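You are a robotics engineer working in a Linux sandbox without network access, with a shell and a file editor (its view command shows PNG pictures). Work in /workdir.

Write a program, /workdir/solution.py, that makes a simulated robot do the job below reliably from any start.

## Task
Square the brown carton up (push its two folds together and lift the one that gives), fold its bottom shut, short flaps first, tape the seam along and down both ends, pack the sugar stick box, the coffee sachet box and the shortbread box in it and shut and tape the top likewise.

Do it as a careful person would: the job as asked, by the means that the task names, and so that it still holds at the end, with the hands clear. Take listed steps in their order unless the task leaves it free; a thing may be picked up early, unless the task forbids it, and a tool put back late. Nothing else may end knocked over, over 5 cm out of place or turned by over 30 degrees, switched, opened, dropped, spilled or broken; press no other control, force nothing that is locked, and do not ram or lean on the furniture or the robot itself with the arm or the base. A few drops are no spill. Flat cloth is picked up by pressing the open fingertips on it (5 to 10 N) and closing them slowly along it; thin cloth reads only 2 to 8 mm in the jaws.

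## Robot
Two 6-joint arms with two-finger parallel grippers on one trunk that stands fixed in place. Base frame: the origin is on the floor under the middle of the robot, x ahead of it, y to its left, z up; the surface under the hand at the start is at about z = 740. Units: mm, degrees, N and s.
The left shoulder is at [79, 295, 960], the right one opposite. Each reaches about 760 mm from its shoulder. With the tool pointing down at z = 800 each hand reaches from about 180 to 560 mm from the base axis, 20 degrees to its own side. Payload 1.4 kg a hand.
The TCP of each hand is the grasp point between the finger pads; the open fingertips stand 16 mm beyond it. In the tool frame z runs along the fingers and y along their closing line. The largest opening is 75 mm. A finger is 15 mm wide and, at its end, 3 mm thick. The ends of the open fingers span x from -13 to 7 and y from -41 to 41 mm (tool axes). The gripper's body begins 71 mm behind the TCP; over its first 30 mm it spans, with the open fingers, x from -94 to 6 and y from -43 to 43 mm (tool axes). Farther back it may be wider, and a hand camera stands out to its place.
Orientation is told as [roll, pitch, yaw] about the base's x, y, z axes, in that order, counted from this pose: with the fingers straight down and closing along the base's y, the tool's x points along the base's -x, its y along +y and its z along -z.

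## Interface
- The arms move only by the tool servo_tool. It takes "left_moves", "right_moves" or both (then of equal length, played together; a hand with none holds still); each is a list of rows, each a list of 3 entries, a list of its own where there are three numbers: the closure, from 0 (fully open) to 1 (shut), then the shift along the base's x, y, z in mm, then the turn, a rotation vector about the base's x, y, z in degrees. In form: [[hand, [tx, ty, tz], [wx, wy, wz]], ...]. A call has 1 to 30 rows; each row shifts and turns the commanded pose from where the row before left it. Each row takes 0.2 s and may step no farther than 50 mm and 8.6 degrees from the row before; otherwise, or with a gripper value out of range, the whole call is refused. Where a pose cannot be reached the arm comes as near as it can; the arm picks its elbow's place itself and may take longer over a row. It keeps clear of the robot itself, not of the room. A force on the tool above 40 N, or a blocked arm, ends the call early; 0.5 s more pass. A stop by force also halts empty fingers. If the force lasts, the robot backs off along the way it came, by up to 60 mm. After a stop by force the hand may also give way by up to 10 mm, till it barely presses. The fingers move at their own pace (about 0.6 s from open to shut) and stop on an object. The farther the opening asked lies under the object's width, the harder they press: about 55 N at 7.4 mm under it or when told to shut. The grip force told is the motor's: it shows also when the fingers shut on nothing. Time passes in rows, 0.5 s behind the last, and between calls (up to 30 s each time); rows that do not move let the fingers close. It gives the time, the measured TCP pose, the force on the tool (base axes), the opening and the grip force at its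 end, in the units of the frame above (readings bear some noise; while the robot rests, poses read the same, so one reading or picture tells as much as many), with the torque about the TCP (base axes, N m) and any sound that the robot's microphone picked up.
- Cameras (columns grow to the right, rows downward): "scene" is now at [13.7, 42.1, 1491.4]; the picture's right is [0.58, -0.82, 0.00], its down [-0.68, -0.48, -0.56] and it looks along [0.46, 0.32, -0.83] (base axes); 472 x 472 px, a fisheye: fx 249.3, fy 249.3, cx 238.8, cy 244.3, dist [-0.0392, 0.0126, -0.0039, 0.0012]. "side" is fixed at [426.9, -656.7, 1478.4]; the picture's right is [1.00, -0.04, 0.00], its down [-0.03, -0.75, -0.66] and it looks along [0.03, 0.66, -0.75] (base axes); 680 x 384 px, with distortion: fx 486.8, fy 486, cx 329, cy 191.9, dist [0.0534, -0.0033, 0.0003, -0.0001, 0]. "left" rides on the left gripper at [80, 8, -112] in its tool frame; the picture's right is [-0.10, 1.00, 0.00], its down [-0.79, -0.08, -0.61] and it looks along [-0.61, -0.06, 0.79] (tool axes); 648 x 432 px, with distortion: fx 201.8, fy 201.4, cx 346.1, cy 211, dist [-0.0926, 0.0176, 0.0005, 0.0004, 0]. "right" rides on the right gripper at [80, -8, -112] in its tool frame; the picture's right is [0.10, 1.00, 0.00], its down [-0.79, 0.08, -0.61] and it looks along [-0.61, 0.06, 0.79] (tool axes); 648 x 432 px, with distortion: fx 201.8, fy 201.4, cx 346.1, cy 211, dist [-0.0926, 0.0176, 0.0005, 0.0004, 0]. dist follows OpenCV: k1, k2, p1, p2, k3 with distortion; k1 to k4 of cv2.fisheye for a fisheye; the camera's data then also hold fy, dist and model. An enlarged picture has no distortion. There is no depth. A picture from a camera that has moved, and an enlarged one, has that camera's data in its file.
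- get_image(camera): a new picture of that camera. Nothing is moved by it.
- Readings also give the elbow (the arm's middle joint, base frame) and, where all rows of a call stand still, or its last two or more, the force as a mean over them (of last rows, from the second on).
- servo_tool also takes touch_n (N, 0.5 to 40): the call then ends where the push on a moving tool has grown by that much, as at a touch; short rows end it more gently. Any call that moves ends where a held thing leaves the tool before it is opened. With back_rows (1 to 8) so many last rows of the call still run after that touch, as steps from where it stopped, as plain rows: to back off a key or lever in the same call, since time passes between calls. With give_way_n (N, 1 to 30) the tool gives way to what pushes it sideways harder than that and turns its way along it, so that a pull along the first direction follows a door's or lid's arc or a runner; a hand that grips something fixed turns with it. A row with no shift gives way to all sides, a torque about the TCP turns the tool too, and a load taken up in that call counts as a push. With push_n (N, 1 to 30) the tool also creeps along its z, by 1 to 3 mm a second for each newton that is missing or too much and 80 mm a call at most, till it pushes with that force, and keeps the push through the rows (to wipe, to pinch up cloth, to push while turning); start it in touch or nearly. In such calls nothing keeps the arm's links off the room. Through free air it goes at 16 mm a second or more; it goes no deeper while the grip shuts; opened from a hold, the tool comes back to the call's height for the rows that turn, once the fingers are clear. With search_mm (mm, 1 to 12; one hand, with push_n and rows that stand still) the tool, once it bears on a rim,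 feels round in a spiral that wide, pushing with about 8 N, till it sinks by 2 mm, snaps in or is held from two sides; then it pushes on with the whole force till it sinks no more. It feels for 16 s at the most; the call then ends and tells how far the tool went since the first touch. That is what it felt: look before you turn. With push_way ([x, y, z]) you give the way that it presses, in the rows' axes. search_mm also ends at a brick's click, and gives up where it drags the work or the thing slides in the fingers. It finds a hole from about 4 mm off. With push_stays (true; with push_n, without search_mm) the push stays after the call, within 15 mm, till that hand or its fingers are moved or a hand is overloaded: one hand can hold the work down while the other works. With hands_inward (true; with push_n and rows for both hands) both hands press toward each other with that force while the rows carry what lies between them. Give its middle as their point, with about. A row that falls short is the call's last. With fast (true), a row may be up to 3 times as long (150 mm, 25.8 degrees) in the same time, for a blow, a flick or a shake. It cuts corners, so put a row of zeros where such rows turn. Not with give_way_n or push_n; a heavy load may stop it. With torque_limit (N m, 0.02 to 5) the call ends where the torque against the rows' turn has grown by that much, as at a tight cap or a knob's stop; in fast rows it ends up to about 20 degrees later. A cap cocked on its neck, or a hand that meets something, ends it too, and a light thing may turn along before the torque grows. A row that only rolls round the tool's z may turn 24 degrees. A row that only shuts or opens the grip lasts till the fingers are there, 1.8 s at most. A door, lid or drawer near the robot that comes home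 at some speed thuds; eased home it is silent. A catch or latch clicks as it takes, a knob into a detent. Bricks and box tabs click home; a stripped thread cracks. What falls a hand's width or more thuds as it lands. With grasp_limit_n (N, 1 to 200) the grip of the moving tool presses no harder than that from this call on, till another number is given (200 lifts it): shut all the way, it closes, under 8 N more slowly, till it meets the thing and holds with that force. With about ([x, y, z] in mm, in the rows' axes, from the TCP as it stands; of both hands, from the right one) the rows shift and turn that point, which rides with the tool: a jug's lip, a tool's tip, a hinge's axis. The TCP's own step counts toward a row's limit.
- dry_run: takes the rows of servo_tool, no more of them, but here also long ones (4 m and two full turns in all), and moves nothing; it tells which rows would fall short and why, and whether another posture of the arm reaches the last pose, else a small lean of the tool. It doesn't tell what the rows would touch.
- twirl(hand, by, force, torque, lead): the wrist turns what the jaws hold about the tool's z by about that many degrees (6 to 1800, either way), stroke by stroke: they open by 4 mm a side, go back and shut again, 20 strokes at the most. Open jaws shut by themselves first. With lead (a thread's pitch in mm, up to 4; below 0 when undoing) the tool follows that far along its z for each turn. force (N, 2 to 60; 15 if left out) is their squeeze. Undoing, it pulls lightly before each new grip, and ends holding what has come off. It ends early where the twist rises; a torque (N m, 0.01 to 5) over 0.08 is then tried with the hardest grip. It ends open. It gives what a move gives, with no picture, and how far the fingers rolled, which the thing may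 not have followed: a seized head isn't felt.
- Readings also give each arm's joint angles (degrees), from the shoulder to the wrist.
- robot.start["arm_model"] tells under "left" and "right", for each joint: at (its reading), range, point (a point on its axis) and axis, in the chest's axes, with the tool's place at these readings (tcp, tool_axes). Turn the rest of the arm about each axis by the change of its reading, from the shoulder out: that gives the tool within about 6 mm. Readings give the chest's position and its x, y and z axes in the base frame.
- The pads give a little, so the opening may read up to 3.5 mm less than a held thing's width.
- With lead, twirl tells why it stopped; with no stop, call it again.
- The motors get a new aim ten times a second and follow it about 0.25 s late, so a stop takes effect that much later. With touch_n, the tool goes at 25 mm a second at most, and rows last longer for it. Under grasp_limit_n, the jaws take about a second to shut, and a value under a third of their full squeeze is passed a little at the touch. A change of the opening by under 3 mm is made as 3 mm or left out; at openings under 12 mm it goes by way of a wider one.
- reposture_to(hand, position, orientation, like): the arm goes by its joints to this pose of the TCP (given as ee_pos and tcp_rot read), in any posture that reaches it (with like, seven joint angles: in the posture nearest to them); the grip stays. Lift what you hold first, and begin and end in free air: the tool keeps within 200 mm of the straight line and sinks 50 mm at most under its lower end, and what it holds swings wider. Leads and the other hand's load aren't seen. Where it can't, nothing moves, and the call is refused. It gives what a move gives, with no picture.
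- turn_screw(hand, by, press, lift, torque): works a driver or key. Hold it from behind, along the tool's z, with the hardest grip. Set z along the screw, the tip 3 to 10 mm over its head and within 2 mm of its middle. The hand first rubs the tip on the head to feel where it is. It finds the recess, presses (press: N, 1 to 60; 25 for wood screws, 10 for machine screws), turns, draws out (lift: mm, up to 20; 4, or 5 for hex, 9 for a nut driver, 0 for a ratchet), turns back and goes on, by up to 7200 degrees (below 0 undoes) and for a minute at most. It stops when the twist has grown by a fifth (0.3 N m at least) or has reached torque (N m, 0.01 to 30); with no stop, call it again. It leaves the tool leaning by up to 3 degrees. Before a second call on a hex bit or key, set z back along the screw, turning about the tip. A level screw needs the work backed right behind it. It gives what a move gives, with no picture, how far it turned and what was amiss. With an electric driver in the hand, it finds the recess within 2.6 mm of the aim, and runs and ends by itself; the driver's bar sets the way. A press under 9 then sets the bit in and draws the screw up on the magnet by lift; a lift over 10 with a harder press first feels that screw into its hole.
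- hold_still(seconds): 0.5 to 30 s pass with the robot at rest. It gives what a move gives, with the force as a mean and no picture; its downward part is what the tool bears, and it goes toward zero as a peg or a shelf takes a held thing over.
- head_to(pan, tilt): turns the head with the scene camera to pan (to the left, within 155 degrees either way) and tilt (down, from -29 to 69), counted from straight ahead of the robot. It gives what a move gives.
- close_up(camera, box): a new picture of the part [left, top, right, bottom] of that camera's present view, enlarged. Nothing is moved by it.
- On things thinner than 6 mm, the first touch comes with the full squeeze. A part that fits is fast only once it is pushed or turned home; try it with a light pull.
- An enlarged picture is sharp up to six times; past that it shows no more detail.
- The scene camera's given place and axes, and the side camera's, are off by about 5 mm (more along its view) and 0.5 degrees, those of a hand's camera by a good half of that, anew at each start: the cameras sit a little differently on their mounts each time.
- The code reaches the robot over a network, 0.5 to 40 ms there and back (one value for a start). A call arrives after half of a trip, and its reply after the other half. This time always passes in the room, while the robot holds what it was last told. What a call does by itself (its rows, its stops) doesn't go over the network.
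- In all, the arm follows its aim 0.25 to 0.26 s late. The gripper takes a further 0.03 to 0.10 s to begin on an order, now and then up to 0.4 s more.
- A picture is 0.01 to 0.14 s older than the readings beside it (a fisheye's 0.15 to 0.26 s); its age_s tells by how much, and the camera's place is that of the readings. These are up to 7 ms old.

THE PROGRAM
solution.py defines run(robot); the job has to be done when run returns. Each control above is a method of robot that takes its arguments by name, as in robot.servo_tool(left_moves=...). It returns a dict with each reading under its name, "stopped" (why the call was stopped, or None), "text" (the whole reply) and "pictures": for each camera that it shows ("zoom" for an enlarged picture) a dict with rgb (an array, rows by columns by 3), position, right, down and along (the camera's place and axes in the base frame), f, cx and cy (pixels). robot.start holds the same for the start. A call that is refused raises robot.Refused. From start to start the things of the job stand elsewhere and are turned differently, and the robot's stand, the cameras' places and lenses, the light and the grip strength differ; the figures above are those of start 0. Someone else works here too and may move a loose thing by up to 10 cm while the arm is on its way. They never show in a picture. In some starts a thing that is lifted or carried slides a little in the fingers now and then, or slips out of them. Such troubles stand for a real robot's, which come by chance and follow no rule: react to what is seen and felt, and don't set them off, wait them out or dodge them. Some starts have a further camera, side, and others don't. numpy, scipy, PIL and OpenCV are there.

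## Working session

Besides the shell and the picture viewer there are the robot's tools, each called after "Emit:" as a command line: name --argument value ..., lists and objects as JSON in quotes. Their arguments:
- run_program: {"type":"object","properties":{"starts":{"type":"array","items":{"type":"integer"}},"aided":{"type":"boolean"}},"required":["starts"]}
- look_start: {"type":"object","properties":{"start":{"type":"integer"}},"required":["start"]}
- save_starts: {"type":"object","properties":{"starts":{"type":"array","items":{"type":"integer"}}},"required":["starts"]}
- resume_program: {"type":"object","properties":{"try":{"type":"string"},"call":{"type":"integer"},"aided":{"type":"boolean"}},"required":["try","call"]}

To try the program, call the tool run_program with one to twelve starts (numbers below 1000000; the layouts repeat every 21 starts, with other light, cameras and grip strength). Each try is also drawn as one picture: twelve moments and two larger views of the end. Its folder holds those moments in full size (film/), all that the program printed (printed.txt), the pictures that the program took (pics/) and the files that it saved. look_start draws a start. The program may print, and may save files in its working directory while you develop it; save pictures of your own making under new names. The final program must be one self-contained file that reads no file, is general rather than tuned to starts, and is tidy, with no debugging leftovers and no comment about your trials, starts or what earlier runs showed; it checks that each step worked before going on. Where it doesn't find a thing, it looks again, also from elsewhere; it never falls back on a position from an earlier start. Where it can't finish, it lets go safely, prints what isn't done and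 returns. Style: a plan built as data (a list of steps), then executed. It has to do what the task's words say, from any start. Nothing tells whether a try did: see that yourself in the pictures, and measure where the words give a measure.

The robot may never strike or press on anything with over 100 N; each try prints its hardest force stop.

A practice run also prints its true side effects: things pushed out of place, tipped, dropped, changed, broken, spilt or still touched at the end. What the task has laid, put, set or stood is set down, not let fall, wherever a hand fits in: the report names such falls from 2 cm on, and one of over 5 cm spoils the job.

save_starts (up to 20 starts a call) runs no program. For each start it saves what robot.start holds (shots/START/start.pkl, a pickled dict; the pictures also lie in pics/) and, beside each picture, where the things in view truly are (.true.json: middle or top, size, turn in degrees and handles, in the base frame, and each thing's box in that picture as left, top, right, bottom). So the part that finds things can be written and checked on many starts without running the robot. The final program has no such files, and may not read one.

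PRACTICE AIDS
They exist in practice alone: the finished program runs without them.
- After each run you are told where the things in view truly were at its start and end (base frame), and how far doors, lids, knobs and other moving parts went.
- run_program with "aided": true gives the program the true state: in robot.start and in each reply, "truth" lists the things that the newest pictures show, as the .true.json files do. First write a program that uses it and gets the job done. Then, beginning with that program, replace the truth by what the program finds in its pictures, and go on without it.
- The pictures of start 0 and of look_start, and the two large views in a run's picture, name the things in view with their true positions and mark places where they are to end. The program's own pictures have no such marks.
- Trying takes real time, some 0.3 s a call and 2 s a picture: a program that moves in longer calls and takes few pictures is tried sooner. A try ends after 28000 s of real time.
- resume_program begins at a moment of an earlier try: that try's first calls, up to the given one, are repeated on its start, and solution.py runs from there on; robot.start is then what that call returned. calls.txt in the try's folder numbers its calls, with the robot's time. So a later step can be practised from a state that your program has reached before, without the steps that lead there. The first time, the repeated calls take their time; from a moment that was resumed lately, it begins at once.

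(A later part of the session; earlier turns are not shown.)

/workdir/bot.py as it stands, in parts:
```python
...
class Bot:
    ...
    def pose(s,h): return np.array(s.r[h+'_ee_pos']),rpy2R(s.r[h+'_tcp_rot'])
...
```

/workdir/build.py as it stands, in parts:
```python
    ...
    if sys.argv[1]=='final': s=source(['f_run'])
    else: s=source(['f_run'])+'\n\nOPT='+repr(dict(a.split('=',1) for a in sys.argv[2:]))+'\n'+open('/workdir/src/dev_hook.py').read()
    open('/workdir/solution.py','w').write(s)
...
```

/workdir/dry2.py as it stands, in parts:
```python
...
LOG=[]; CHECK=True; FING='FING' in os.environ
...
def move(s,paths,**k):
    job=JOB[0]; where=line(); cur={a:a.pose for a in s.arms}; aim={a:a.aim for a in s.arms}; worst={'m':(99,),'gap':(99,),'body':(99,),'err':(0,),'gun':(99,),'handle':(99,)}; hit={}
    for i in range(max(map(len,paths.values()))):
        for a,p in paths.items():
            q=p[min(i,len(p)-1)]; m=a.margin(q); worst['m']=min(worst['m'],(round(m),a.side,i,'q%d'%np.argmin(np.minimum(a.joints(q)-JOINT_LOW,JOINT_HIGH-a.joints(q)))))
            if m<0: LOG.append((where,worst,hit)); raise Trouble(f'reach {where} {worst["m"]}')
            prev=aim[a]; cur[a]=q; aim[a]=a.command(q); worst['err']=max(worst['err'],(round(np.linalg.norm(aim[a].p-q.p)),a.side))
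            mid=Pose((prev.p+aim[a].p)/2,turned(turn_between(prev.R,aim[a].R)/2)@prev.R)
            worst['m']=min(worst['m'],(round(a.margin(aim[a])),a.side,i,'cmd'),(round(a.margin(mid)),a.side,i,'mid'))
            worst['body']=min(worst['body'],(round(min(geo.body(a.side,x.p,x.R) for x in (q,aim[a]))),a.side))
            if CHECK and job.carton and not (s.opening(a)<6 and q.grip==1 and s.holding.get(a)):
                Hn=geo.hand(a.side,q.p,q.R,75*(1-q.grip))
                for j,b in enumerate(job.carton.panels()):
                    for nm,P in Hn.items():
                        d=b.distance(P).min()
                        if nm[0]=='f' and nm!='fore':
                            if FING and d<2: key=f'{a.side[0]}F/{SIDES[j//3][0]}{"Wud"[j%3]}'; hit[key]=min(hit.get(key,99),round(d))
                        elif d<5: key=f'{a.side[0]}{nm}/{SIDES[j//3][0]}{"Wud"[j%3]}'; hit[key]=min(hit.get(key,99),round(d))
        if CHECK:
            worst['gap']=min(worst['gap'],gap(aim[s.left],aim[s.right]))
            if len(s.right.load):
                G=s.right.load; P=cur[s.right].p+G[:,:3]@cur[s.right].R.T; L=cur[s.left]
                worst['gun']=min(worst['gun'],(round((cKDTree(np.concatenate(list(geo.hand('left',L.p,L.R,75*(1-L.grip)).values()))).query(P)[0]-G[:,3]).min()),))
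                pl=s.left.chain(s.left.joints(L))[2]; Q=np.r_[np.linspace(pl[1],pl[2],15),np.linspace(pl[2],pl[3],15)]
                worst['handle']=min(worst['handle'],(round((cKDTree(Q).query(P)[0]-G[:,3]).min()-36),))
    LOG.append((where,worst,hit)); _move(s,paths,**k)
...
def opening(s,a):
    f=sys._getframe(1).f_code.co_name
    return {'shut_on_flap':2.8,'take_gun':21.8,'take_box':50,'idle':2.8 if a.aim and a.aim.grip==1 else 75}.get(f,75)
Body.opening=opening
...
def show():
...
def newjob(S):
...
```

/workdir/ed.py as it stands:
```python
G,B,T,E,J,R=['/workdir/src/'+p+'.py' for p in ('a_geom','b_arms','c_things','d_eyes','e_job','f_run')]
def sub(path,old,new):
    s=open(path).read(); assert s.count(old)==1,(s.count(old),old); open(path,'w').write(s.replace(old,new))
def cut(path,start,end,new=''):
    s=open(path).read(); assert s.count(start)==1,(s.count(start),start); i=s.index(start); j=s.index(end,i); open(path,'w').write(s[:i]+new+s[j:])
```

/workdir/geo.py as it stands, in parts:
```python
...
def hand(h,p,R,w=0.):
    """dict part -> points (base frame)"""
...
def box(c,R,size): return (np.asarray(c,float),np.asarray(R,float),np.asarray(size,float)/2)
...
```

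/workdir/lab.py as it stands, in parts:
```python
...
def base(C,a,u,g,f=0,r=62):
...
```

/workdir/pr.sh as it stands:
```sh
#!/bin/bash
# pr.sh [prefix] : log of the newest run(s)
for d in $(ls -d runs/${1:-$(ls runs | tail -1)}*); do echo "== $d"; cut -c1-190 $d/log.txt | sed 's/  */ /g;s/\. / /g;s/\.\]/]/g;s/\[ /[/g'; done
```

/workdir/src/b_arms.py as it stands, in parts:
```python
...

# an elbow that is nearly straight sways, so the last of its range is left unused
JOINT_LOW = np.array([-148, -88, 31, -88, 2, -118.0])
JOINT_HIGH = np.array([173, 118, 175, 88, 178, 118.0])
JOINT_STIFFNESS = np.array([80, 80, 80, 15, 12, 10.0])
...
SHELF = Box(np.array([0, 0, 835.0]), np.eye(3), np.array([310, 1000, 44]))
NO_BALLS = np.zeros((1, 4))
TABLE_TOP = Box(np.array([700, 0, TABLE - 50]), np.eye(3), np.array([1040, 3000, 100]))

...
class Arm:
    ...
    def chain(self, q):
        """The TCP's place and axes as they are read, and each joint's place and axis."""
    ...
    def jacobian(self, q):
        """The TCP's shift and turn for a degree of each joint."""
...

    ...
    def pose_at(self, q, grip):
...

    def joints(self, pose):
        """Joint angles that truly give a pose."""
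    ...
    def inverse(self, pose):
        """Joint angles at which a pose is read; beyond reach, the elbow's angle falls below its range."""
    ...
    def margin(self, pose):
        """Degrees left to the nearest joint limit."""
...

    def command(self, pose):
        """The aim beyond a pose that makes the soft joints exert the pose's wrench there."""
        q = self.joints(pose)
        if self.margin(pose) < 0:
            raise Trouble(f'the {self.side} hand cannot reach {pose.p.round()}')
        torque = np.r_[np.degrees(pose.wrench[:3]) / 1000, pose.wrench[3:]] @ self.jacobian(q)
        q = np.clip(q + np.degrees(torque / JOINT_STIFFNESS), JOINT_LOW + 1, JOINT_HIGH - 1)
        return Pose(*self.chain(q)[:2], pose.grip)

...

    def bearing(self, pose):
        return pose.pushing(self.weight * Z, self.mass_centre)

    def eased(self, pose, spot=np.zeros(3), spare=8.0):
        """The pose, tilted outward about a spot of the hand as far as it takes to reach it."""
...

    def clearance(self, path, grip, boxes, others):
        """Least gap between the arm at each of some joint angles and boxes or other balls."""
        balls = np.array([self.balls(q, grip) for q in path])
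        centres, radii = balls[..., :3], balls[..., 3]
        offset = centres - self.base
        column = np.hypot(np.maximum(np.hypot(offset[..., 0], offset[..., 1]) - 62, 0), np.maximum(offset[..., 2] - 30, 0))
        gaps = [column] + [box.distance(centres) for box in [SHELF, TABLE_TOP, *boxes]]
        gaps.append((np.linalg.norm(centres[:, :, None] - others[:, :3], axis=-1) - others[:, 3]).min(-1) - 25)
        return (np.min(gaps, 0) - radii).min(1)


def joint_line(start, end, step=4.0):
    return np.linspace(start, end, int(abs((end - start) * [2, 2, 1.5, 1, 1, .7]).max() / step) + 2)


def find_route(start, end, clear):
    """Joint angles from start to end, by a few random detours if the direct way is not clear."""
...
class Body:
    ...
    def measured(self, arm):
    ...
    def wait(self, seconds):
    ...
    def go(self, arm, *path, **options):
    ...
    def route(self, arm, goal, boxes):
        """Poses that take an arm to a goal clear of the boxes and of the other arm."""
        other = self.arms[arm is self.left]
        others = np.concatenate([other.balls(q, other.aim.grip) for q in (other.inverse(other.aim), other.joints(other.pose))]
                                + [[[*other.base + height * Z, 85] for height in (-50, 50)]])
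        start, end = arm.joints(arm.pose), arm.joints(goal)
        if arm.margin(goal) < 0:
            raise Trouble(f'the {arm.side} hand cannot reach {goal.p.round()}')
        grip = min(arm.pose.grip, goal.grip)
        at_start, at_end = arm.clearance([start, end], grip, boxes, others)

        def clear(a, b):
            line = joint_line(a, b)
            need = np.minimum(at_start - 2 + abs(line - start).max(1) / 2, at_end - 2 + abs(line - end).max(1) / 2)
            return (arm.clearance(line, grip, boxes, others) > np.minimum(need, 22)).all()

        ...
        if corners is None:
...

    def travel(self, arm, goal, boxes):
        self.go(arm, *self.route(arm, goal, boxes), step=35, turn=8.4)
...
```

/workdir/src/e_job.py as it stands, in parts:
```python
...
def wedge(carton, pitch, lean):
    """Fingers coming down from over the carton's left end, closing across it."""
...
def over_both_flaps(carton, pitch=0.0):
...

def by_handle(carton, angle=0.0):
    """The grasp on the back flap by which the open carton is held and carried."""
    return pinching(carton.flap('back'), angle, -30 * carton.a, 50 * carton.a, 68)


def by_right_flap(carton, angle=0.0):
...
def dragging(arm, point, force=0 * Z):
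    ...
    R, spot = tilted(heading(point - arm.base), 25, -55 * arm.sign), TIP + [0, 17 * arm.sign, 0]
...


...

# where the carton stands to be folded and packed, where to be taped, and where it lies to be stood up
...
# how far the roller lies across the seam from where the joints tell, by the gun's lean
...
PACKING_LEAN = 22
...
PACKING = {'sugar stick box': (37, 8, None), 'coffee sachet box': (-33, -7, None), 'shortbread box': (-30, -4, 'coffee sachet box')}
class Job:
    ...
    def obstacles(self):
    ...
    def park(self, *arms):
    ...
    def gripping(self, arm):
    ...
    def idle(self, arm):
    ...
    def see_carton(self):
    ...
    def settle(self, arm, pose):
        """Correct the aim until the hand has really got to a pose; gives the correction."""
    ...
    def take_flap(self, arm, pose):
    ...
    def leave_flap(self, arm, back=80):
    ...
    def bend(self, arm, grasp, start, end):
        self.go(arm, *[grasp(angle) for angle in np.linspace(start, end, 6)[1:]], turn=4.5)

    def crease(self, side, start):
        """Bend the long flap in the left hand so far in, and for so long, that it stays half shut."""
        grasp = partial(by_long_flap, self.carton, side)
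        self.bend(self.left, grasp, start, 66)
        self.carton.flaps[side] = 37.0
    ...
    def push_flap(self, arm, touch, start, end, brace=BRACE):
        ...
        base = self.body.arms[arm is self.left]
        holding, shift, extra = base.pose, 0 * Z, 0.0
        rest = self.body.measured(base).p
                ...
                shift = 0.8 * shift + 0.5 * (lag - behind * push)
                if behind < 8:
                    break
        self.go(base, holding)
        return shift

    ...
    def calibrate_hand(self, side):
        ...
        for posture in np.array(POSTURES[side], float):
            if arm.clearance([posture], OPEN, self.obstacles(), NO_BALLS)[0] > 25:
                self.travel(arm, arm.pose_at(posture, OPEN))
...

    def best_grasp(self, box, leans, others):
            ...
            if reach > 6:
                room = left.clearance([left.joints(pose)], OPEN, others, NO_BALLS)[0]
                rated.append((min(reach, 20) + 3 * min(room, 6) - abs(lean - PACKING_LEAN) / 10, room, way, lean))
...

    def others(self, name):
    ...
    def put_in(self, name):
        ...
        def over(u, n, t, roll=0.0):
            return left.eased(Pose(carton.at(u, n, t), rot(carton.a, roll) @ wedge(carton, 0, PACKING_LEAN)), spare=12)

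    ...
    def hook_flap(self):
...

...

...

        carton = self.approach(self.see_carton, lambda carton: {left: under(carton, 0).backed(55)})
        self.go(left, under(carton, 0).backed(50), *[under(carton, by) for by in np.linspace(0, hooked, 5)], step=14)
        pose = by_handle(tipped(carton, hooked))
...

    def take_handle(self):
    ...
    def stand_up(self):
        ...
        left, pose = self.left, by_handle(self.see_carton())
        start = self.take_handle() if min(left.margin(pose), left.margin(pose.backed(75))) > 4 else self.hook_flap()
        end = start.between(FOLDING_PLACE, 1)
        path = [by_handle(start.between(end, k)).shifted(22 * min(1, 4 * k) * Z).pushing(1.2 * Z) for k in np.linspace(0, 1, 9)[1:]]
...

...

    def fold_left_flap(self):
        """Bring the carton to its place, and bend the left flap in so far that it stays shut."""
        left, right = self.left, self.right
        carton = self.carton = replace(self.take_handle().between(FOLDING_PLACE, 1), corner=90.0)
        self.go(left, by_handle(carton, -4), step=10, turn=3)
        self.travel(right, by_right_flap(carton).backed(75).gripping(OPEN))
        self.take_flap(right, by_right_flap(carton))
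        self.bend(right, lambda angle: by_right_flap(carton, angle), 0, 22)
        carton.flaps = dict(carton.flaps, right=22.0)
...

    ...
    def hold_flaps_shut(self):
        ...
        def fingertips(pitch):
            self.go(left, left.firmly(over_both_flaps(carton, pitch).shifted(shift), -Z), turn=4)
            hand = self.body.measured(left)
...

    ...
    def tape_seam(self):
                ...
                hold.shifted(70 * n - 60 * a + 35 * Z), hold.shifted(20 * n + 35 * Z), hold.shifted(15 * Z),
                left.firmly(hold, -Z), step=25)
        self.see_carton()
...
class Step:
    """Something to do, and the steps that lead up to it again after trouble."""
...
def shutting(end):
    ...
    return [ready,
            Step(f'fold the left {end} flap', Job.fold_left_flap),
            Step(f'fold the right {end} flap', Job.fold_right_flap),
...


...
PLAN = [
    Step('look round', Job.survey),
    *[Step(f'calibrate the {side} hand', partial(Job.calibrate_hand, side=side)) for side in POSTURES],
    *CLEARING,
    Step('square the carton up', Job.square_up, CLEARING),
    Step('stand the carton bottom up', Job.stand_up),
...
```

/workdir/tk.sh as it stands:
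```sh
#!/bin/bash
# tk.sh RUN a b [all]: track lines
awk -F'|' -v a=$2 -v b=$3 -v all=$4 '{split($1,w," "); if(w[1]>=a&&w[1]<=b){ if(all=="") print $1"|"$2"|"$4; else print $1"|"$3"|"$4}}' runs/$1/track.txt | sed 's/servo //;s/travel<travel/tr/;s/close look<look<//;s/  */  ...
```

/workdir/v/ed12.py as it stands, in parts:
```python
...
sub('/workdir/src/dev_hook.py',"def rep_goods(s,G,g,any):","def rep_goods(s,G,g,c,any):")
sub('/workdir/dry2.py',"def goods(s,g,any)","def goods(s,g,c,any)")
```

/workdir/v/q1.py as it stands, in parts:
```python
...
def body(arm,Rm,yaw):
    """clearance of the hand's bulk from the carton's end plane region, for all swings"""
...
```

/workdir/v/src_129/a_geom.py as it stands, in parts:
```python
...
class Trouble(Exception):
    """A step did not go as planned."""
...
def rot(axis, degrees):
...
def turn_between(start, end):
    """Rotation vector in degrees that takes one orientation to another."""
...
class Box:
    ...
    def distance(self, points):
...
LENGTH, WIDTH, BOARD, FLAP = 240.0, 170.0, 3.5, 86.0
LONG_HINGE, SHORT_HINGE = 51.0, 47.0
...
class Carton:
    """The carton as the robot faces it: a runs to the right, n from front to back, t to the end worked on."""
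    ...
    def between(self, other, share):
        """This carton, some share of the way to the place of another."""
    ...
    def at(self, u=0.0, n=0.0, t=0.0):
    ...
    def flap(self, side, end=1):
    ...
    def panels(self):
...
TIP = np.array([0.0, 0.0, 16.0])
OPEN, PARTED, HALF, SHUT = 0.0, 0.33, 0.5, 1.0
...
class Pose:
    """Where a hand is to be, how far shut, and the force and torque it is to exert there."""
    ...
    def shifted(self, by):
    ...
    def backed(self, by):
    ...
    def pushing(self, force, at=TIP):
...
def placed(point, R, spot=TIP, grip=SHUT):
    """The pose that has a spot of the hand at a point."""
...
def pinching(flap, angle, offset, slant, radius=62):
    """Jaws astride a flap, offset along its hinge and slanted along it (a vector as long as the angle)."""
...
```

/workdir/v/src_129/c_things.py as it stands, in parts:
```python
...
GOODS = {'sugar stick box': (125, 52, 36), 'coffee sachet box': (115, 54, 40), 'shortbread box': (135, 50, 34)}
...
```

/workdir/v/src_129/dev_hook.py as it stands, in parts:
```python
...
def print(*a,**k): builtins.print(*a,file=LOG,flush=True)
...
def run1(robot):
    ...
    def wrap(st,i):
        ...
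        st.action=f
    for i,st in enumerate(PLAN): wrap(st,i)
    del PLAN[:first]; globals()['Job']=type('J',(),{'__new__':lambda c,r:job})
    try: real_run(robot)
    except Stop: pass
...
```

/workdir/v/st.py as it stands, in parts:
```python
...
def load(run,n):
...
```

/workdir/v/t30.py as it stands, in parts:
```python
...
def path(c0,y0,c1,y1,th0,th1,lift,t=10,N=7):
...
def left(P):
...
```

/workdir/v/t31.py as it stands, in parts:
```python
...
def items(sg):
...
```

```bash
cd /workdir; cat > v/h3.py <<'EOF'
from st import *
job,r=newjob(1); left=job.left
for x,y,yaw in ((440,-80,-42),(448,-82,-42),(430,-60,-42)):
 for LEAN,du in ((22,0),(22,8),(18,0),(18,6),(26,14)):
  carton=Carton(x,y,yaw,floored=True)
  for name,(across,roll,under) in list(PACKING.items())[:2]:
    size=GOODS[name]; floor=0
    def over(u,n,t,roll=0.0):
        p=Pose(carton.at(u+du,n,t),rot(carton.a,roll)@wedge(carton,0,LEAN)); e=left.eased(p,spare=12); return e,np.linalg.norm(turn_between(p.R,e.R))
    depth=-SHORT_HINGE+BOARD/2+floor+size[2]-8+abs(roll)*.45; out=[]
    for e,t in [over(5,0,195),over(15,0,140),over(30,0,100),over(36,across*.5,depth+65,roll*.5),over(38,across,depth+45,roll),over(38,across,depth,roll),over(52,across,depth,roll)]:
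        Hn=geo.hand('left',e.p,e.R,50); P=carton.panels()
        g=lambda js:min(P[j].distance(X).min() for j in js for X in Hn.values())
        out.append(f't{t:.0f} q{left.joints(e)[2]:.0f} L{g((0,1)):.0f} R{g((3,4)):.0f} F{g((6,7,9,10)):.0f}|')
    print(x,y,LEAN,du,name[:3],*out[2:])
EOF
cd v; python3 h3.py
```

```text
440 -80 22 0 sug t8 q48 L13 R60 F41| t6 q48 L3 R35 F21| t4 q44 L8 R26 F8| t4 q49 L8 R26 F8| t6 q45 L19 R15 F8|
440 -80 22 0 cof t8 q48 L13 R60 F41| t6 q47 L3 R36 F23| t6 q49 L5 R29 F12| t4 q48 L8 R26 F11| t6 q44 L19 R15 F12|
440 -80 22 8 sug t10 q49 L16 R54 F41| t8 q49 L9 R31 F21| t6 q44 L13 R21 F8| t6 q49 L13 R21 F8| t8 q45 L25 R10 F8|
440 -80 22 8 cof t10 q49 L16 R54 F41| t8 q48 L9 R32 F24| t8 q50 L11 R24 F12| t6 q49 L13 R21 F12| t8 q44 L25 R10 F12|
440 -80 18 0 sug t12 q48 L13 R60 F41| t10 q48 L3 R35 F21| t8 q43 L8 R25 F8| t8 q49 L8 R25 F8| t10 q44 L19 R15 F8|
440 -80 18 0 cof t12 q48 L13 R60 F41| t10 q47 L3 R36 F24| t10 q49 L6 R29 F12| t8 q48 L8 R25 F12| t10 q44 L20 R15 F12|
440 -80 18 6 sug t12 q44 L18 R54 F41| t10 q43 L9 R29 F21| t10 q46 L11 R23 F8| t8 q44 L14 R19 F8| t12 q46 L23 R12 F8|
440 -80 18 6 cof t12 q44 L18 R54 F41| t12 q49 L7 R34 F24| t10 q45 L12 R23 F12| t8 q43 L14 R19 F12| t12 q46 L23 R12 F12|
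440 -80 26 14 sug t6 q45 L21 R48 F42| t4 q44 L15 R26 F21| t4 q46 L17 R19 F8| t2 q45 L19 R15 F8| t6 q47 L29 R8 F8|
440 -80 26 14 cof t6 q45 L21 R48 F42| t4 q43 L15 R27 F23| t4 q45 L17 R19 F11| t2 q44 L19 R15 F11| t6 q46 L29 R8 F12|
448 -82 22 0 sug t10 q50 L9 R61 F41| t8 q49 L1 R39 F21| t6 q45 L5 R29 F8| t4 q43 L8 R26 F8| t8 q46 L17 R18 F8|
448 -82 22 0 cof t10 q50 L9 R61 F41| t8 q48 L1 R40 F24| t6 q44 L5 R29 F12| t6 q49 L5 R29 F12| t8 q45 L17 R18 F12|
448 -82 22 8 sug t10 q44 L16 R54 F41| t8 q43 L9 R31 F21| t8 q45 L11 R24 F8| t6 q44 L13 R21 F8| t10 q46 L22 R14 F8|
448 -82 22 8 cof t10 q44 L16 R54 F41| t10 q49 L7 R35 F24| t8 q44 L11 R24 F12| t8 q49 L11 R24 F12| t10 q45 L23 R14 F12|
448 -82 18 0 sug t14 q50 L9 R61 F41| t12 q49 L1 R39 F21| t10 q45 L5 R29 F8| t8 q43 L8 R25 F8| t12 q45 L17 R18 F8|
448 -82 18 0 cof t14 q50 L9 R61 F41| t12 q48 L1 R40 F24| t10 q44 L6 R29 F12| t10 q49 L6 R29 F12| t12 q45 L17 R18 F12|
448 -82 18 6 sug t14 q45 L14 R56 F41| t12 q45 L7 R33 F21| t12 q47 L9 R26 F8| t10 q45 L11 R23 F8| t14 q47 L20 R15 F9|
448 -82 18 6 cof t14 q45 L14 R56 F41| t12 q44 L7 R34 F24| t12 q46 L9 R26 F12| t10 q45 L12 R23 F12| t14 q47 L21 R15 F13|
448 -82 26 14 sug t8 q46 L19 R50 F41| t6 q45 L13 R29 F21| t6 q47 L15 R22 F8| t4 q46 L17 R19 F8| t8 q48 L26 R12 F8|
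448 -82 26 14 cof t8 q46 L19 R50 F41| t6 q44 L13 R30 F23| t6 q46 L15 R22 F12| t4 q45 L17 R19 F11| t8 q47 L27 R12 F12|
430 -60 22 0 sug t2 q44 L29 R53 F42| t0 q44 L13 R24 F21| t0 q47 L14 R19 F8| t0 q52 L14 R19 F8| t2 q48 L25 R8 F8|
430 -60 22 0 cof t2 q44 L29 R53 F42| t0 q43 L14 R26 F23| t0 q46 L14 R19 F11| t0 q51 L14 R19 F11| t2 q47 L25 R8 F11|
430 -60 22 8 sug t4 q45 L28 R48 F42| t2 q45 L17 R21 F21| t2 q47 L19 R14 F8| t0 q46 L22 R11 F8| t4 q48 L30 R4 F8|
430 -60 22 8 cof t4 q45 L28 R48 F42| t2 q44 L17 R22 F23| t2 q46 L19 R14 F11| t0 q45 L22 R11 F11| t4 q48 L30 R4 F11|
430 -60 18 0 sug t6 q44 L29 R53 F42| t4 q44 L13 R24 F21| t4 q47 L14 R19 F8| t2 q46 L17 R16 F8| t6 q48 L25 R8 F8|
430 -60 18 0 cof t6 q44 L29 R53 F42| t4 q43 L14 R26 F23| t4 q46 L14 R19 F11| t2 q45 L17 R16 F11| t6 q47 L25 R8 F12|
430 -60 18 6 sug t8 q46 L27 R50 F42| t6 q46 L15 R22 F21| t6 q49 L17 R16 F8| t4 q48 L20 R13 F8| t6 q43 L31 R2 F8|
430 -60 18 6 cof t8 q46 L27 R50 F42| t6 q45 L15 R23 F23| t6 q48 L17 R16 F12| t4 q47 L20 R13 F11| t8 q49 L28 R5 F12|
430 -60 26 14 sug t2 q47 L28 R44 F42| t0 q47 L20 R19 F21| t0 q49 L22 R12 F8| t0 q54 L22 R12 F8| t0 q44 L36 R-2 F8|
430 -60 26 14 cof t2 q47 L28 R44 F42| t0 q46 L20 R20 F23| t0 q48 L22 R12 F11| t0 q53 L22 R12 F11| t2 q50 L33 R1 F11|
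```

```bash
cd /workdir; cat > v/f3.py <<'EOF'
import sys; sys.path.insert(0,'/workdir')
from ed import *
sub(B,"# an elbow that is nearly straight sways, so the last of its range is left unused\nJOINT_LOW = np.array([-148, -88, 31, -88, 2, -118.0])\nJOINT_HIGH = np.array([173, 118, 175, 88, 178, 118.0])",
"JOINT_STOPS = np.array([[-148, -88, 14, -88, 2, -118.0], [173, 118, 175, 88, 178, 118]])\n# an elbow that is nearly straight sways, so the last of its range is left unused\nJOINT_LOW, JOINT_HIGH = JOINT_STOPS[0] + [0, 0, 17, 0, 0, 0], JOINT_STOPS[1]")
sub(B,"NO_BALLS = np.zeros((1, 4))\n","")
cut(B,"    def command(self, pose):","    def bearing",'''    def nearest(self, pose):
        """Joint angles within their ranges that give a pose, or nearly."""
        def miss(q):
            near = self.pose_at(q, pose.grip)
            return np.r_[near.p - pose.p + (near.R - pose.R) @ TIP, 1.5 * turn_between(pose.R, near.R)]

        q = self.joints(pose)
        if (q > JOINT_LOW + 3).all() and (q < JOINT_HIGH - 3).all():
            return q
        fit = least_squares(miss, np.clip(q, JOINT_LOW + 4, JOINT_HIGH - 4), bounds=(JOINT_LOW + 3, JOINT_HIGH - 3), max_nfev=20)
        if np.linalg.norm(fit.fun) > 25:
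            raise Trouble(f'the {self.side} hand cannot reach {pose.p.round()}')
        return fit.x

    def command(self, pose):
        """The aim beyond a pose that makes the soft joints exert the pose's wrench there."""
        q = self.nearest(pose)
        torque = np.r_[np.degrees(pose.wrench[:3]) / 1000, pose.wrench[3:]] @ self.jacobian(q)
        q = np.clip(q + np.degrees(torque / JOINT_STIFFNESS), *JOINT_STOPS + [[1], [-1]])
        return Pose(*self.chain(q)[:2], pose.grip)

    def firmly(self, pose, force, at=TIP, stretch=88.0):
        """A pose that exerts a force, or as much of it as the arm can without counting as blocked."""
        give = np.linalg.norm(self.command(pose.pushing(force / 2, at)).p - self.command(pose).p) * 2
        return pose.pushing(force * stretch / max(give, stretch), at)

''')
cut(B,"    def clearance(self, path","def joint_line",'''    def gaps(self, path, grip, boxes, others=()):
        """How far the arm keeps, at each of some joint angles, from its base, from each box and from each group of other balls."""
        balls = np.array([self.balls(q, grip) for q in path])
        centres, radii = balls[..., :3], balls[..., 3]
        offset = centres - self.base
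        column = np.hypot(np.maximum(np.hypot(offset[..., 0], offset[..., 1]) - 62, 0), np.maximum(offset[..., 2] - 30, 0))
        gaps = [column] + [box.distance(centres) for box in [SHELF, TABLE_TOP, *boxes]]
        gaps += [(np.linalg.norm(centres[:, :, None] - group[:, :3], axis=-1) - group[:, 3]).min(-1) - 25 for group in others]
        return (np.array(gaps) - radii).min(-1).T


''')
cut(B,"        others = np.concatenate([other.balls","    def travel",'''        others = [other.balls(q, other.aim.grip) for q in (other.inverse(other.aim), other.nearest(other.pose))]
        others.append(np.array([[*other.base + height * Z, 70] for height in (-50, 30)]))
        start, end, grip = arm.nearest(arm.pose), arm.nearest(goal), min(arm.pose.grip, goal.grip)
        at_ends = arm.gaps([start, end], grip, boxes, others)

        def clear(room, a, b):
            line = joint_line(a, b)
            need = (at_ends - 2 + abs(line[:, None] - [start, end]).max(-1, keepdims=True) / 2).min(1)
            return (arm.gaps(line, grip, boxes, others) > np.minimum(need, room)).all()

        corners = find_route(start, end, partial(clear, 22)) or find_route(start, end, partial(clear, 10))
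        if corners is None:
            raise Trouble(f'no clear way for the {arm.side} hand')
        poses = [arm.pose_at(q, goal.grip) for a, b in zip(corners, corners[1:]) for q in joint_line(a, b, 7)[1:]]
        return [arm.bearing(pose) for pose in poses[:-1] + [goal]]

''')
sub(J,"if arm.clearance([posture], OPEN, self.obstacles(), NO_BALLS)[0] > 25:","if arm.gaps([posture], OPEN, self.obstacles()).min() > 25:")
sub(J,"room = left.clearance([left.joints(pose)], OPEN, others, NO_BALLS)[0]","room = left.gaps([left.joints(pose)], OPEN, others).min()")
sub(J,"return arm.eased(placed(point, R, spot, 0.6), spot, 10).pushing(force, spot)","pose = arm.eased(placed(point, R, spot, 0.6), spot, 10)\n    return arm.firmly(pose, force, spot, 72) if force.any() else pose")
sub(J,"left.firmly(over_both_flaps(carton, pitch).shifted(shift), -Z)","left.firmly(over_both_flaps(carton, pitch).shifted(shift), -22 * Z)")
sub(J,"left.firmly(hold, -Z)","left.firmly(hold, -22 * Z)")
sub(J,"{left: under(carton, 0).backed(55)})\n        self.go(left, under(carton, 0).backed(50), *[","{left: under(carton, 0).backed(70)})\n        self.go(left, under(carton, 0).backed(65), *[")
sub(J,"left.margin(pose.backed(75))) > 4 else","left.margin(pose.backed(75))) > 7 else")
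sub(J,"# where the carton stands to be folded and packed, where to be taped, and where it lies to be stood up\nFOLDING_PLACE, TAPING_PLACE, LYING_PLACE = Carton(440, -80, -42), Carton(440, -80, -35), Carton(466, -77, -50, 90)",
"# where the carton stands to be folded, taped and packed, and where it lies to be stood up\nFOLDING_PLACE, TAPING_PLACE, PACKING_PLACE = Carton(440, -80, -42), Carton(440, -80, -35), Carton(426, -62, -42)\nLYING_PLACE = Carton(466, -77, -50, 90)")
sub(J,"end = start.between(FOLDING_PLACE, 1)","end = start.between(PACKING_PLACE if start.floored else FOLDING_PLACE, 1)")
sub(J,"wedge(carton, 0, PACKING_LEAN)), spare=12)","wedge(carton, 0, PACKING_LEAN)))")
sub(J,"""        carton = self.carton = replace(self.take_handle().between(FOLDING_PLACE, 1), corner=90.0)
        self.go(left, by_handle(carton, -4), step=10, turn=3)
""","""        self.carton = replace(self.take_handle().between(FOLDING_PLACE, 1), corner=90.0)
        self.go(left, by_handle(self.carton, -4), step=10, turn=3)
        carton = self.carton = replace(self.see_carton(), corner=90.0)
        self.go(left, by_handle(carton, -4), step=10, turn=3)
""")
EOF
python3 v/f3.py; python3 - <<'EOF'
import sys; sys.path.insert(0,'/workdir')
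from ed import sub
p='/workdir/dry2.py'
sub(p,"if m<0: LOG.append((where,worst,hit)); raise Trouble(f'reach {where} {worst[\"m\"]}')","pass")
EOF
time python3 dry2.py 99 14 2>&1 | tail -80
```

```text
14 look round t=10
   hand left 12 1 [0. 0. 0. 0. 0. 0.] [0.]
14 calibrate the left hand t=54
   hand right 12 1 [0. 0. 0. 0. 0. 0.] [0.]
14 calibrate the right hand t=108
    carry coffee sachet box [550.  93.] -> [415. 200.] -90
    drag shortbread box [672. 132.] -> [560.1 232.3]
    drag sugar stick box [ 718. -134.] -> [665.   50.4]
    drag sugar stick box [665.   50.4] -> [557.8 144.9]
14 set the goods ready t=195
14 slide the carton into place t=215
    square_up:1541 err(114, 'right') 
    square_up:1541 err(128, 'right') 
    square_up:1541 err(128, 'right') 
    raise_fold:1556<square_up:1565 err(104, 'right') 
14 square the carton up t=290
14 stand the carton bottom up t=323
14 lay the tape gun ready t=337
    push_flap:1266<fold_left_flap:1709 gap(33, 'rail', 'wrist') 
    push_flap:1266<fold_left_flap:1709 gap(24, 'rail', 'wrist') 
    push_flap:1266<fold_left_flap:1709 gap(20, 'rail', 'wrist') 
    push_flap:1266<fold_left_flap:1709 gap(29, 'rail', 'wrist') 
14 fold the left bottom flap t=403
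14 fold the right bottom flap t=462
14 fold the long bottom flaps t=500
   tips 1.9 2.8
14 hold the bottom shut t=519
14 take the tape gun to the bottom t=554
14 tape the bottom t=621
14 lay the tape gun beside the bottom t=641
14 see that the bottom is taped t=641
14 tip the carton over t=676
14 stand the carton top up t=705
14 pack the sugar stick box t=741
14 pack the coffee sachet box t=779
14 pack the shortbread box t=815
14 lay the tape gun ready t=815
    push_flap:1266<fold_left_flap:1709 gap(30, 'rail', 'wrist') 
    push_flap:1266<fold_left_flap:1709 gap(19, 'rail', 'wrist') 
    push_flap:1266<fold_left_flap:1709 gap(18, 'rail', 'wrist') 
    push_flap:1266<fold_left_flap:1709 gap(26, 'rail', 'wrist') 
14 fold the left top flap t=877
14 fold the right top flap t=937
14 fold the long top flaps t=974
   tips 1.9 2.8
14 hold the top shut t=995
14 take the tape gun to the top t=1027
14 tape the top t=1094
14 lay the tape gun beside the top t=1114
14 see that the top is taped t=1114
14 put the tape gun back t=1129
real	1m5.025s
user	1m2.410s
sys	0m0.239s
```

```bash
cd /workdir; cat > v/f4.py <<'EOF'
import sys; sys.path.insert(0,'/workdir')
from ed import *
sub(J,"""        self.carton = replace(self.take_handle().between(FOLDING_PLACE, 1), corner=90.0)
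        self.go(left, by_handle(self.carton, -4), step=10, turn=3)
        carton = self.carton = replace(self.see_carton(), corner=90.0)
        self.go(left, by_handle(carton, -4), step=10, turn=3)
""","""        carton = self.carton = replace(self.take_handle().between(FOLDING_PLACE, 1), corner=90.0)
        self.go(left, by_handle(carton), step=10, turn=3)
        self.settle(left, by_handle(carton))
        self.go(left, by_handle(carton, -4))
""")
sub(J,"""        self.go(arm, *[grasp(angle) for angle in np.linspace(start, end, 6)[1:]], turn=4.5)
""","""        self.go(arm, *[grasp(angle) for angle in np.linspace(start, end, 6)[1:]], turn=4.5)
        hand = self.body.measured(arm)
        print('   bend', start, end, self.body.opening(arm), (hand.p - arm.pose.p).round(), np.linalg.norm(turn_between(hand.R, arm.pose.R)).round())
        if not 1.2 < self.body.opening(arm) < 7.5:
            raise Trouble('the flap does not bend')
""")
sub(J,"""                if behind < 8:
                    break
""","""                trace.append(round(behind))
                if behind < 8:
                    break
        print('   push', start, end, trace)
""")
sub(J,"holding, shift, extra = base.pose, 0 * Z, 0.0","holding, shift, extra = base.pose, 0 * Z, 0.0; trace = []")
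sub(J,"    def fold_left_flap(self):",'''    def spread_long_flaps(self):
        """Bend the long flaps a little outward, as one that leans in bars the short ones."""
        left, right = self.left, self.right
        carton = self.bring_to_fold()
        self.go(right, by_right_flap(carton).pushing(-6 * Z))
        self.leave_flap(left)
        for side in ('back', 'front'):
            grasp = partial(by_long_flap, carton, side)
            self.travel(left, grasp(0).backed(75).gripping(OPEN))
            self.take_flap(left, grasp(0))
            self.bend(left, grasp, 0, -20)
            self.body.wait(5)
            self.bend(left, grasp, -20, -4)
            self.leave_flap(left)
        self.leave_flap(right)
        self.park()

    def fold_left_flap(self):''')
cut(J,"    def fold_left_flap(self):","        self.bend(right, lambda angle: by_right_flap(carton, angle), 0, 22)",'''    def bring_to_fold(self):
        """Draw the carton to its place by the back flap, and take the right flap as well."""
        left, right = self.left, self.right
        carton = self.carton = replace(self.take_handle().between(FOLDING_PLACE, 1), corner=90.0)
        self.go(left, by_handle(carton), step=10, turn=3)
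        self.settle(left, by_handle(carton))
        self.go(left, by_handle(carton, -4))
        self.travel(right, by_right_flap(carton).backed(75).gripping(OPEN))
        self.take_flap(right, by_right_flap(carton))
        return carton

    def fold_left_flap(self):
        """Bend the left flap in so far that it stays shut, while the right hand holds the carton by the right one."""
        left, right = self.left, self.right
        carton = self.bring_to_fold()
''')
sub(J,"Step(f'fold the left {end} flap', Job.fold_left_flap),","Step(f'fold the left {end} flap', Job.fold_left_flap, [Step(f'spread the long {end} flaps', Job.spread_long_flaps)]),")
sub('/workdir/src/dev_hook.py',"    for i,st in enumerate(PLAN): wrap(st,i)\n","    for i,st in enumerate(PLAN): wrap(st,i)\n    for i,st in {id(l):(i-1,l) for i,st in enumerate(PLAN) for l in st.lead_up if l not in PLAN}.values(): wrap(st,i)\n")
sub('/workdir/dry2.py',"'take_box':50,","'take_box':50,'bend':2.8,")
EOF
python3 v/f4.py; cat > v/h4.py <<'EOF'
from st import *
job=load('130_start12',519); job.spread_long_flaps(); show()
EOF
cd v; python3 h4.py; cd ..; python3 build.py dev resume=130_start12 steps=6 v=spread_long_flaps,bend
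```

```text
   bend 0 -20 2.8 [0. 0. 0.] 0.0
   bend -20 -4 2.8 [0. 0. 0.] 0.0
   bend 0 -20 2.8 [0. 0. 0.] 0.0
   bend -20 -4 2.8 [0. 0. 0.] 0.0
```

Emit:
resume_program --try "130_start12" --call 519 --aided true

```text
start 12: the program ran to its end; ended at 1322 s after 139 calls; force stops 0; side effects: none; picture: runs/131_start12/film.png
truly, at the start (base frame, mm): sugar stick box middle [373.0, 221.0, 758.0], turned -7.0 degrees; brown carton inside top [450.0, -15.0, 828.0], turned -90.0 degrees; coffee sachet box middle [495.0, 245.0, 760.0], turned -90.0 degrees; shortbread box middle [629.0, 278.0, 757.0], turned 153.0 degrees; brown carton back bottom flap middle [401.0, -185.0, 752.0], turned to 0.0 degrees (shut 90.0, open 0.0); brown carton front bottom flap middle [401.0, -15.0, 742.0], turned to 0.0 degrees (shut 90.0, open 0.0); brown carton left bottom flap middle [405.0, 20.0, 749.0], turned to 0.0 degrees (shut 90.0, open 0.0); brown carton right bottom flap middle [405.0, -220.0, 745.0], turned to -0.0 degrees (shut 90.0, open 0.0); brown carton back wall middle [495.0, -185.0, 752.0], turned to 178.0 degrees (shut 90.0, open 0.0); brown carton left wall middle [495.0, 20.0, 749.0], turned to 2.0 degrees (shut 90.0, open 0.0); brown carton right wall middle [495.0, -220.0, 745.0], turned to 2.0 degrees (shut 90.0, open 0.0); brown carton back top flap middle [589.0, -185.0, 752.0], turned to 0.0 degrees (shut 90.0, open 0.0); brown carton front top flap middle [589.0, -15.0, 742.0], turned to 0.0 degrees (shut 90.0, open 0.0); brown carton left top flap middle [585.0, 20.0, 749.0], turned to 0.0 degrees (shut 90.0, open 0.0); brown carton right top flap middle [585.0, -220.0, 745.0], turned to -0.0 degrees (shut 90.0,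 open 0.0)
truly, at the end (base frame, mm): brown carton middle [522.0, -17.0, 792.0], turned -43.0 degrees; sugar stick box middle [525.0, -85.0, 765.0], turned -43.0 degrees; brown carton inside top [462.0, -80.0, 748.0], turned -43.0 degrees; coffee sachet box middle [479.0, -146.0, 767.0], turned -43.0 degrees; shortbread box middle [480.0, -141.0, 804.0], turned 136.0 degrees; red tape gun middle [455.0, -428.0, 769.0], turned 56.0 degrees; brown carton back top flap middle [409.0, -146.0, 886.0], turned to 3.1 degrees (shut 90.0, open 0.0); brown carton back wall middle [407.0, -148.0, 792.0], turned to 92.1 degrees (shut 90.0, open 0.0)
truly, parts that move: brown carton back bottom flap turns from 90 (shut) to 0 (open) degrees: 0 at the start, -2.6 to 90.3 on the way, 90 at the end; brown carton front bottom flap turns from 90 (shut) to 0 (open) degrees: 0 at the start, -0.7 to 90.3 on the way, 90 at the end; brown carton left bottom flap turns from 90 (shut) to 0 (open) degrees: 0 at the start, 0 to 144.9 on the way, 89.7 at the end; brown carton right bottom flap turns from 90 (shut) to 0 (open) degrees: -0 at the start, -0.7 to 100.2 on the way, 89.7 at the end; brown carton back wall turns from 90 (shut) to 0 (open) degrees: 178 at the start, 45 to 178 on the way, 92.1 at the end; brown carton left wall turns from 90 (shut) to 0 (open) degrees: 2 at the start, 2 to 135 on the way, 87.9 at the end; brown carton right wall turns from 90 (shut) to 0 (open) degrees: 2 at the start, 2 to 135 on the way, 87.9 at the end; brown carton back top flap turns from 90 (shut) to 0 (open) degrees: 0 at the start, -0.9 to 16.5 on the way, 3.1 at the end
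5 troubles | Could not spread the long top flaps: the left hand | stops 0
```

```bash
cd /workdir; ./pr.sh 131; ./tk.sh 131_start12 519 560 | grep -v "post_mortem\|park"; ls runs/131_start12/pics | grep png | tr '\n' ' '
```

```text
== runs/131_start12
resumed 130_start12 518
21 #519 t=1076 lay the tape gun ready: (448,-80) yaw -42 f3 
 533 bend (440,-77) yaw -45 r2 f3 b-2 er[-2 -19 7] 
 bend 0 22 11.4 [-2 -19 7] 6.0
FAILED fold the left top flap: the flap does not bend | 533 (440,-77) yaw -45 r2 f3 b-2
Could not fold the left top flap: the flap does not bend.
 546 approach (440,-77) yaw -44 f3 el[5 -1 0] 
 548 take_flap (440,-77) yaw -44 f3 el[3 4 -1] 
 549 shut_on_f (442,-76) yaw -43 f3 el[3 2 1] 
 550 bring_to_ (442,-78) yaw -43 f3 el[0 3 2] 
 551 settle (443,-78) yaw -43 f3 el[0 3 1] 
 552 bring_to_ (443,-79) yaw -43 f3 b-3 el[1 2 2] 
 553 bring_to_ (443,-79) yaw -43 f3 b-3 er[-0 -0 -0] 
 554 take_flap (444,-79) yaw -43 f3 b-3 er[-3 -0 1] 
 555 shut_on_f (444,-79) yaw -43 f3 b-3 er[-1 -0 1] 
 556 spread_lo (444,-79) yaw -43 f3 b-3 er[-2 -1 -1] 
 557 leave_fla (443,-79) yaw -43 f3 el[5 -2 -0] 
 558 spread_lo (443,-79) yaw -43 f3 el[4 -3 5] 
 559 take_flap (456,-88) yaw -45 l2 f3 el[-11 7 -19] 
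 560 shut_on_f (456,-87) yaw -45 l2 f3 el[-11 7 -20] 
FAILED spread the long top flaps: the left hand has not got the flap (jaws at 0.0 mm) | 560 (456,-87) yaw -45 l2 f3
Could not spread the long top flaps: the left hand has not got the flap (jaws at 0.0 mm).
 572 approach (464,-83) yaw -50 f3 el[3 -2 4] 
 574 take_flap (464,-83) yaw -50 f3 el[2 1 -1] 
 575 shut_on_f (465,-82) yaw -50 f3 el[2 0 0] 
 576 bring_to_ (453,-78) yaw -42 f3 el[8 1 1] 
 577 settle (453,-78) yaw -41 f3 el[7 2 0] 
 578 settle (450,-77) yaw -41 f3 el[10 5 1] 
 579 bring_to_ (451,-76) yaw -41 f3 b-2 el[5 4 1] 
 580 bring_to_ (451,-76) yaw -41 f3 b-2 er[-3 -1 0] 
 581 take_flap (451,-76) yaw -41 f3 b-2 er[-2 -1 -0] 
 582 shut_on_f (450,-75) yaw -42 f3 b-2 er[-0 -2 0] 
 583 spread_lo (450,-75) yaw -42 f3 b-2 er[-1 -1 -2] 
 584 leave_fla (451,-74) yaw -42 f3 el[5 -0 -1] 
 585 spread_lo (451,-74) yaw -42 f3 el[1 -1 4] 
 586 take_flap (462,-78) yaw -45 l2 r2 f3 el[-12 9 -21] 
 587 shut_on_f (463,-78) yaw -45 l2 r2 f3 el[-10 11 -21] 
FAILED spread the long top flaps: the left hand has not got the flap (jaws at 0.0 mm) | 587 (463,-78) yaw -45 l2 r2 f3
Could not spread the long top flaps: the left hand has not got the flap (jaws at 0.0 mm).
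 599 approach (470,-74) yaw -49 f3 el[3 -2 1] 
 601 take_flap (470,-74) yaw -49 f3 el[1 4 -1] 
 602 shut_on_f (472,-73) yaw -49 f3 el[2 2 0] 
 603 bring_to_ (460,-73) yaw -41 f3 el[11 7 0] 
 604 settle (460,-73) yaw -41 f3 el[10 7 -0] 
 605 settle (455,-76) yaw -40 f3 b2 el[13 12 0] 
 606 settle (454,-78) yaw -39 f3 b2 el[15 14 -0] 
 607 bring_to_ (454,-78) yaw -41 f3 b-2 el[6 4 -0] 
 608 bring_to_ (454,-78) yaw -41 f3 b-2 er[-4 -2 1] 
 609 take_flap (454,-78) yaw -41 f3 b-2 er[-3 -2 -1] 
 610 shut_on_f (453,-77) yaw -41 f3 b-2 er[0 -5 -0] 
 611 spread_lo (453,-77) yaw -41 f3 b-2 er[-1 -4 -2] 
 612 leave_fla (454,-76) yaw -42 f3 el[6 -1 -3] 
 613 spread_lo (454,-76) yaw -42 f3 el[5 -1 3] 
 614 take_flap (464,-78) yaw -45 l2 r2 f3 el[-11 9 -21] 
 615 shut_on_f (464,-78) yaw -45 l2 r2 f3 el[-11 9 -21] 
FAILED spread the long top flaps: the left hand has not got the flap (jaws at 0.0 mm) | 615 (464,-78) yaw -45 l2 r2 f3
Could not spread the long top flaps: the left hand has not got the flap (jaws at 0.0 mm).
 627 approach (472,-74) yaw -49 f3 el[4 0 3] 
 629 take_flap (472,-74) yaw -49 f3 el[1 3 -2] 
 630 shut_on_f (472,-74) yaw -49 f3 el[1 2 -0] 
 631 bring_to_ (460,-76) yaw -41 f3 el[10 6 -0] 
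 632 settle (460,-76) yaw -41 f3 el[10 6 -0] 
 633 settle (454,-76) yaw -40 f3 el[13 10 -0] 
 634 settle (452,-79) yaw -40 f3 b2 el[13 12 -1] 
 635 bring_to_ (454,-78) yaw -41 f3 b-2 el[6 6 -0] 
 636 bring_to_ (454,-78) yaw -41 f3 b-2 er[-1 -1 -0] 
 637 take_flap (454,-78) yaw -41 f3 b-2 er[-1 -2 0] 
 638 shut_on_f (454,-76) yaw -41 f3 b-2 er[3 -2 0] 
 639 spread_lo (454,-76) yaw -41 f3 b-2 er[2 -2 -1] 
 640 leave_fla (454,-75) yaw -41 f3 el[3 -0 -1] 
 641 spread_lo (454,-75) yaw -42 f3 el[7 2 3] 
 642 take_flap (464,-78) yaw -44 l2 r2 f3 el[-11 9 -20] 
 643 shut_on_f (463,-82) yaw -43 l2 r2 f3 el[-5 17 -21] 
FAILED spread the long top flaps: the left hand has not got the flap (jaws at 0.0 mm) | 643 (463,-82) yaw -43 l2 r2 f3
Could not spread the long top flaps: the left hand has not got the flap (jaws at 0.0 mm).
519 gun | (448,-80) yaw -42 f3 | l[263,521,980]75 r[261,-520,980]75
520 carton | (448,-80) yaw -42 f3 | l[263,521,980]75 r[261,-520,980]75
521 tr<approach | (448,-80) yaw -42 f3 | l[403,39,1232]75 r[261,-520,981]75
522 tr<approach | (448,-80) yaw -42 f3 | l[440,44,961]75 r[261,-520,981]75
523 carton | (448,-80) yaw -42 f3 | l[440,44,961]75 r[261,-520,981]75
524 take_flap<take_handle<bring_to_fold | (448,-80) yaw -42 f3 | l[483,8,910]75 r[261,-520,981]75
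525 shut_on_flap<take_flap<take_handle | (448,-78) yaw -42 f3 | l[483,7,911]3 r[261,-520,981]75
526 bring_to_fold<fold_left_flap | (448,-78) yaw -42 f3 | l[482,6,912]3 r[261,-520,981]75
527 settle<bring_to_fold<fold_left_flap | (448,-78) yaw -42 f3 | l[482,6,912]3 r[261,-520,981]75
528 settle<bring_to_fold<fold_left_flap | (448,-77) yaw -41 f3 | l[479,6,912]3 r[261,-520,981]75
529 bring_to_fold<fold_left_flap | (448,-76) yaw -41 f3 b-2 | l[483,11,912]3 r[261,-520,981]75
530 tr<bring_to_fold | (448,-76) yaw -41 f3 b-2 | l[483,11,912]3 r[500,-196,965]75
531 take_flap<bring_to_fold<fold_left_flap | (448,-76) yaw -41 f3 b-2 | l[483,11,912]3 r[526,-162,904]75
532 shut_on_flap<take_flap<bring_to_fold | (448,-76) yaw -41 f3 b-2 | l[483,11,912]3 r[529,-164,904]3
533 bend<fold_left_flap | (440,-77) yaw -45 r2 f3 b-2 | l[481,8,912]3 r[511,-165,904]11
538 let_go | (440,-77) yaw -44 f3 b-3 | l[479,9,912]3 r[473,-178,957]38
539 rise<let_go | (440,-77) yaw -44 f3 b-3 | l[479,9,912]3 r[471,-179,964]38
540 let_go | (440,-77) yaw -44 f3 | l[447,46,957]38 r[471,-179,964]38
541 rise<let_go | (440,-77) yaw -44 f3 | l[445,46,963]38 r[471,-179,964]38
544 carton | (440,-77) yaw -44 f3 | l[264,521,980]74 r[261,-520,980]75
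545 tr<approach | (440,-77) yaw -44 f3 | l[398,43,1233]74 r[261,-520,980]75
546 tr<approach | (440,-77) yaw -44 f3 | l[436,46,960]74 r[261,-520,980]75
547 carton | (440,-77) yaw -44 f3 | l[436,46,960]74 r[261,-520,980]75
548 take_flap<take_handle<bring_to_fold | (440,-77) yaw -44 f3 | l[476,12,911]74 r[261,-520,980]75
549 shut_on_flap<take_flap<take_handle | (442,-76) yaw -43 f3 | l[477,10,913]3 r[261,-520,980]75
550 bring_to_fold<spread_long_flaps | (442,-78) yaw -43 f3 | l[476,8,913]3 r[261,-520,980]75
551 settle<bring_to_fold<spread_long_flaps | (443,-78) yaw -43 f3 | l[476,8,913]3 r[261,-520,980]75
552 bring_to_fold<spread_long_flaps | (443,-79) yaw -43 f3 b-3 | l[480,10,913]3 r[261,-520,980]75
553 tr<bring_to_fold | (443,-79) yaw -43 f3 b-3 | l[480,11,913]3 r[501,-193,963]75
554 take_flap<bring_to_fold<spread_long_flaps | (444,-79) yaw -43 f3 b-3 | l[480,10,913]3 r[528,-162,902]75
555 shut_on_flap<take_flap<bring_to_fold | (444,-79) yaw -43 f3 b-3 | l[480,10,913]3 r[529,-162,903]3
556 spread_long_flaps | (444,-79) yaw -43 f3 b-3 | l[480,10,913]3 r[529,-163,901]3
557 leave_flap<spread_long_flaps | (443,-79) yaw -43 f3 | l[441,50,963]33 r[528,-162,902]3
558 tr<spread_long_flaps | (443,-79) yaw -43 f3 | l[374,96,942]75 r[528,-162,902]3
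559 take_flap<spread_long_flaps | (456,-88) yaw -45 l2 f3 | l[410,61,890]75 r[535,-170,902]3
560 shut_on_flap<take_flap<spread_long_flaps | (456,-87) yaw -45 l2 f3 | l[410,61,889]0 r[535,-170,902]3
574_zoom.png 575_zoom.png 576_zoom.png 579_zoom.png 590_scene.png 591_zoom.png 592_side.png 593_zoom.png 600_zoom.png 603_zoom.png 617_scene.png 618_zoom.png 619_side.png 620_zoom.png 626_zoom.png 629_zoom.png 644_scene.png 645_zoom.png 646_side.png 647_zoom.png 653_zoom.png 656_zoom.png 672_scene.png 673_zoom.png 674_side.png 675_zoom.png 681_zoom.png 684_zoom.png 700_scene.png 701_zoom.png 702_side.png 703_zoom.png 709_scene.png 710_zoom.png 711_side.png 712_zoom.png 713_zoom.png 
```

```bash
cd /workdir; cat > v/f5.py <<'EOF'
import sys; sys.path.insert(0,'/workdir')
from ed import *
sub(J,"""        carton = self.carton = replace(self.take_handle().between(FOLDING_PLACE, 1), corner=90.0)
        self.go(left, by_handle(carton), step=10, turn=3)
        self.settle(left, by_handle(carton))
        self.go(left, by_handle(carton, -4))
""","""        self.carton = replace(self.take_handle().between(FOLDING_PLACE, 1), corner=90.0)
        self.go(left, by_handle(self.carton), step=10, turn=3)
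        self.settle(left, by_handle(self.carton))
        carton = self.carton = replace(self.see_carton(), corner=90.0)
        if carton.tip or not carton.near(FOLDING_PLACE, 35, 10):
            raise Trouble('the carton does not come to its place')
        self.go(left, by_handle(carton, -4))
""")
sub(J,'''def by_handle(carton, angle=0.0):
    """The grasp on the back flap by which the open carton is held and carried."""
    return pinching(carton.flap('back'), angle,''','''def by_handle(carton, angle=0.0, side='back'):
    """The grasp on a long flap by which the open carton is held and carried."""
    return pinching(carton.flap(side), angle,''')
sub(J,"""        self.leave_flap(left)
        for side in ('back', 'front'):
            grasp = partial(by_long_flap, carton, side)
            self.travel(left, grasp(0).backed(75).gripping(OPEN))
            self.take_flap(left, grasp(0))
            self.bend(left, grasp, 0, -20)
""","""        for side in ('back', 'front'):
            grasp = partial(by_handle, carton, side=side)
            if self.idle(left):
                self.travel(left, grasp().backed(75).gripping(OPEN))
                self.take_flap(left, grasp())
            self.bend(left, grasp, 0, -20)
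""")
EOF
python3 v/f5.py; cd v; python3 h4.py; cd ..; python3 build.py dev resume=130_start12 steps=5 v=spread_long_flaps,bend
```

```text
   bend 0 -20 2.8 [0. 0. 0.] 0.0
   bend -20 -4 2.8 [0. 0. 0.] 0.0
   bend 0 -20 2.8 [0. 0. 0.] 0.0
   bend -20 -4 2.8 [0. 0. 0.] 0.0
```

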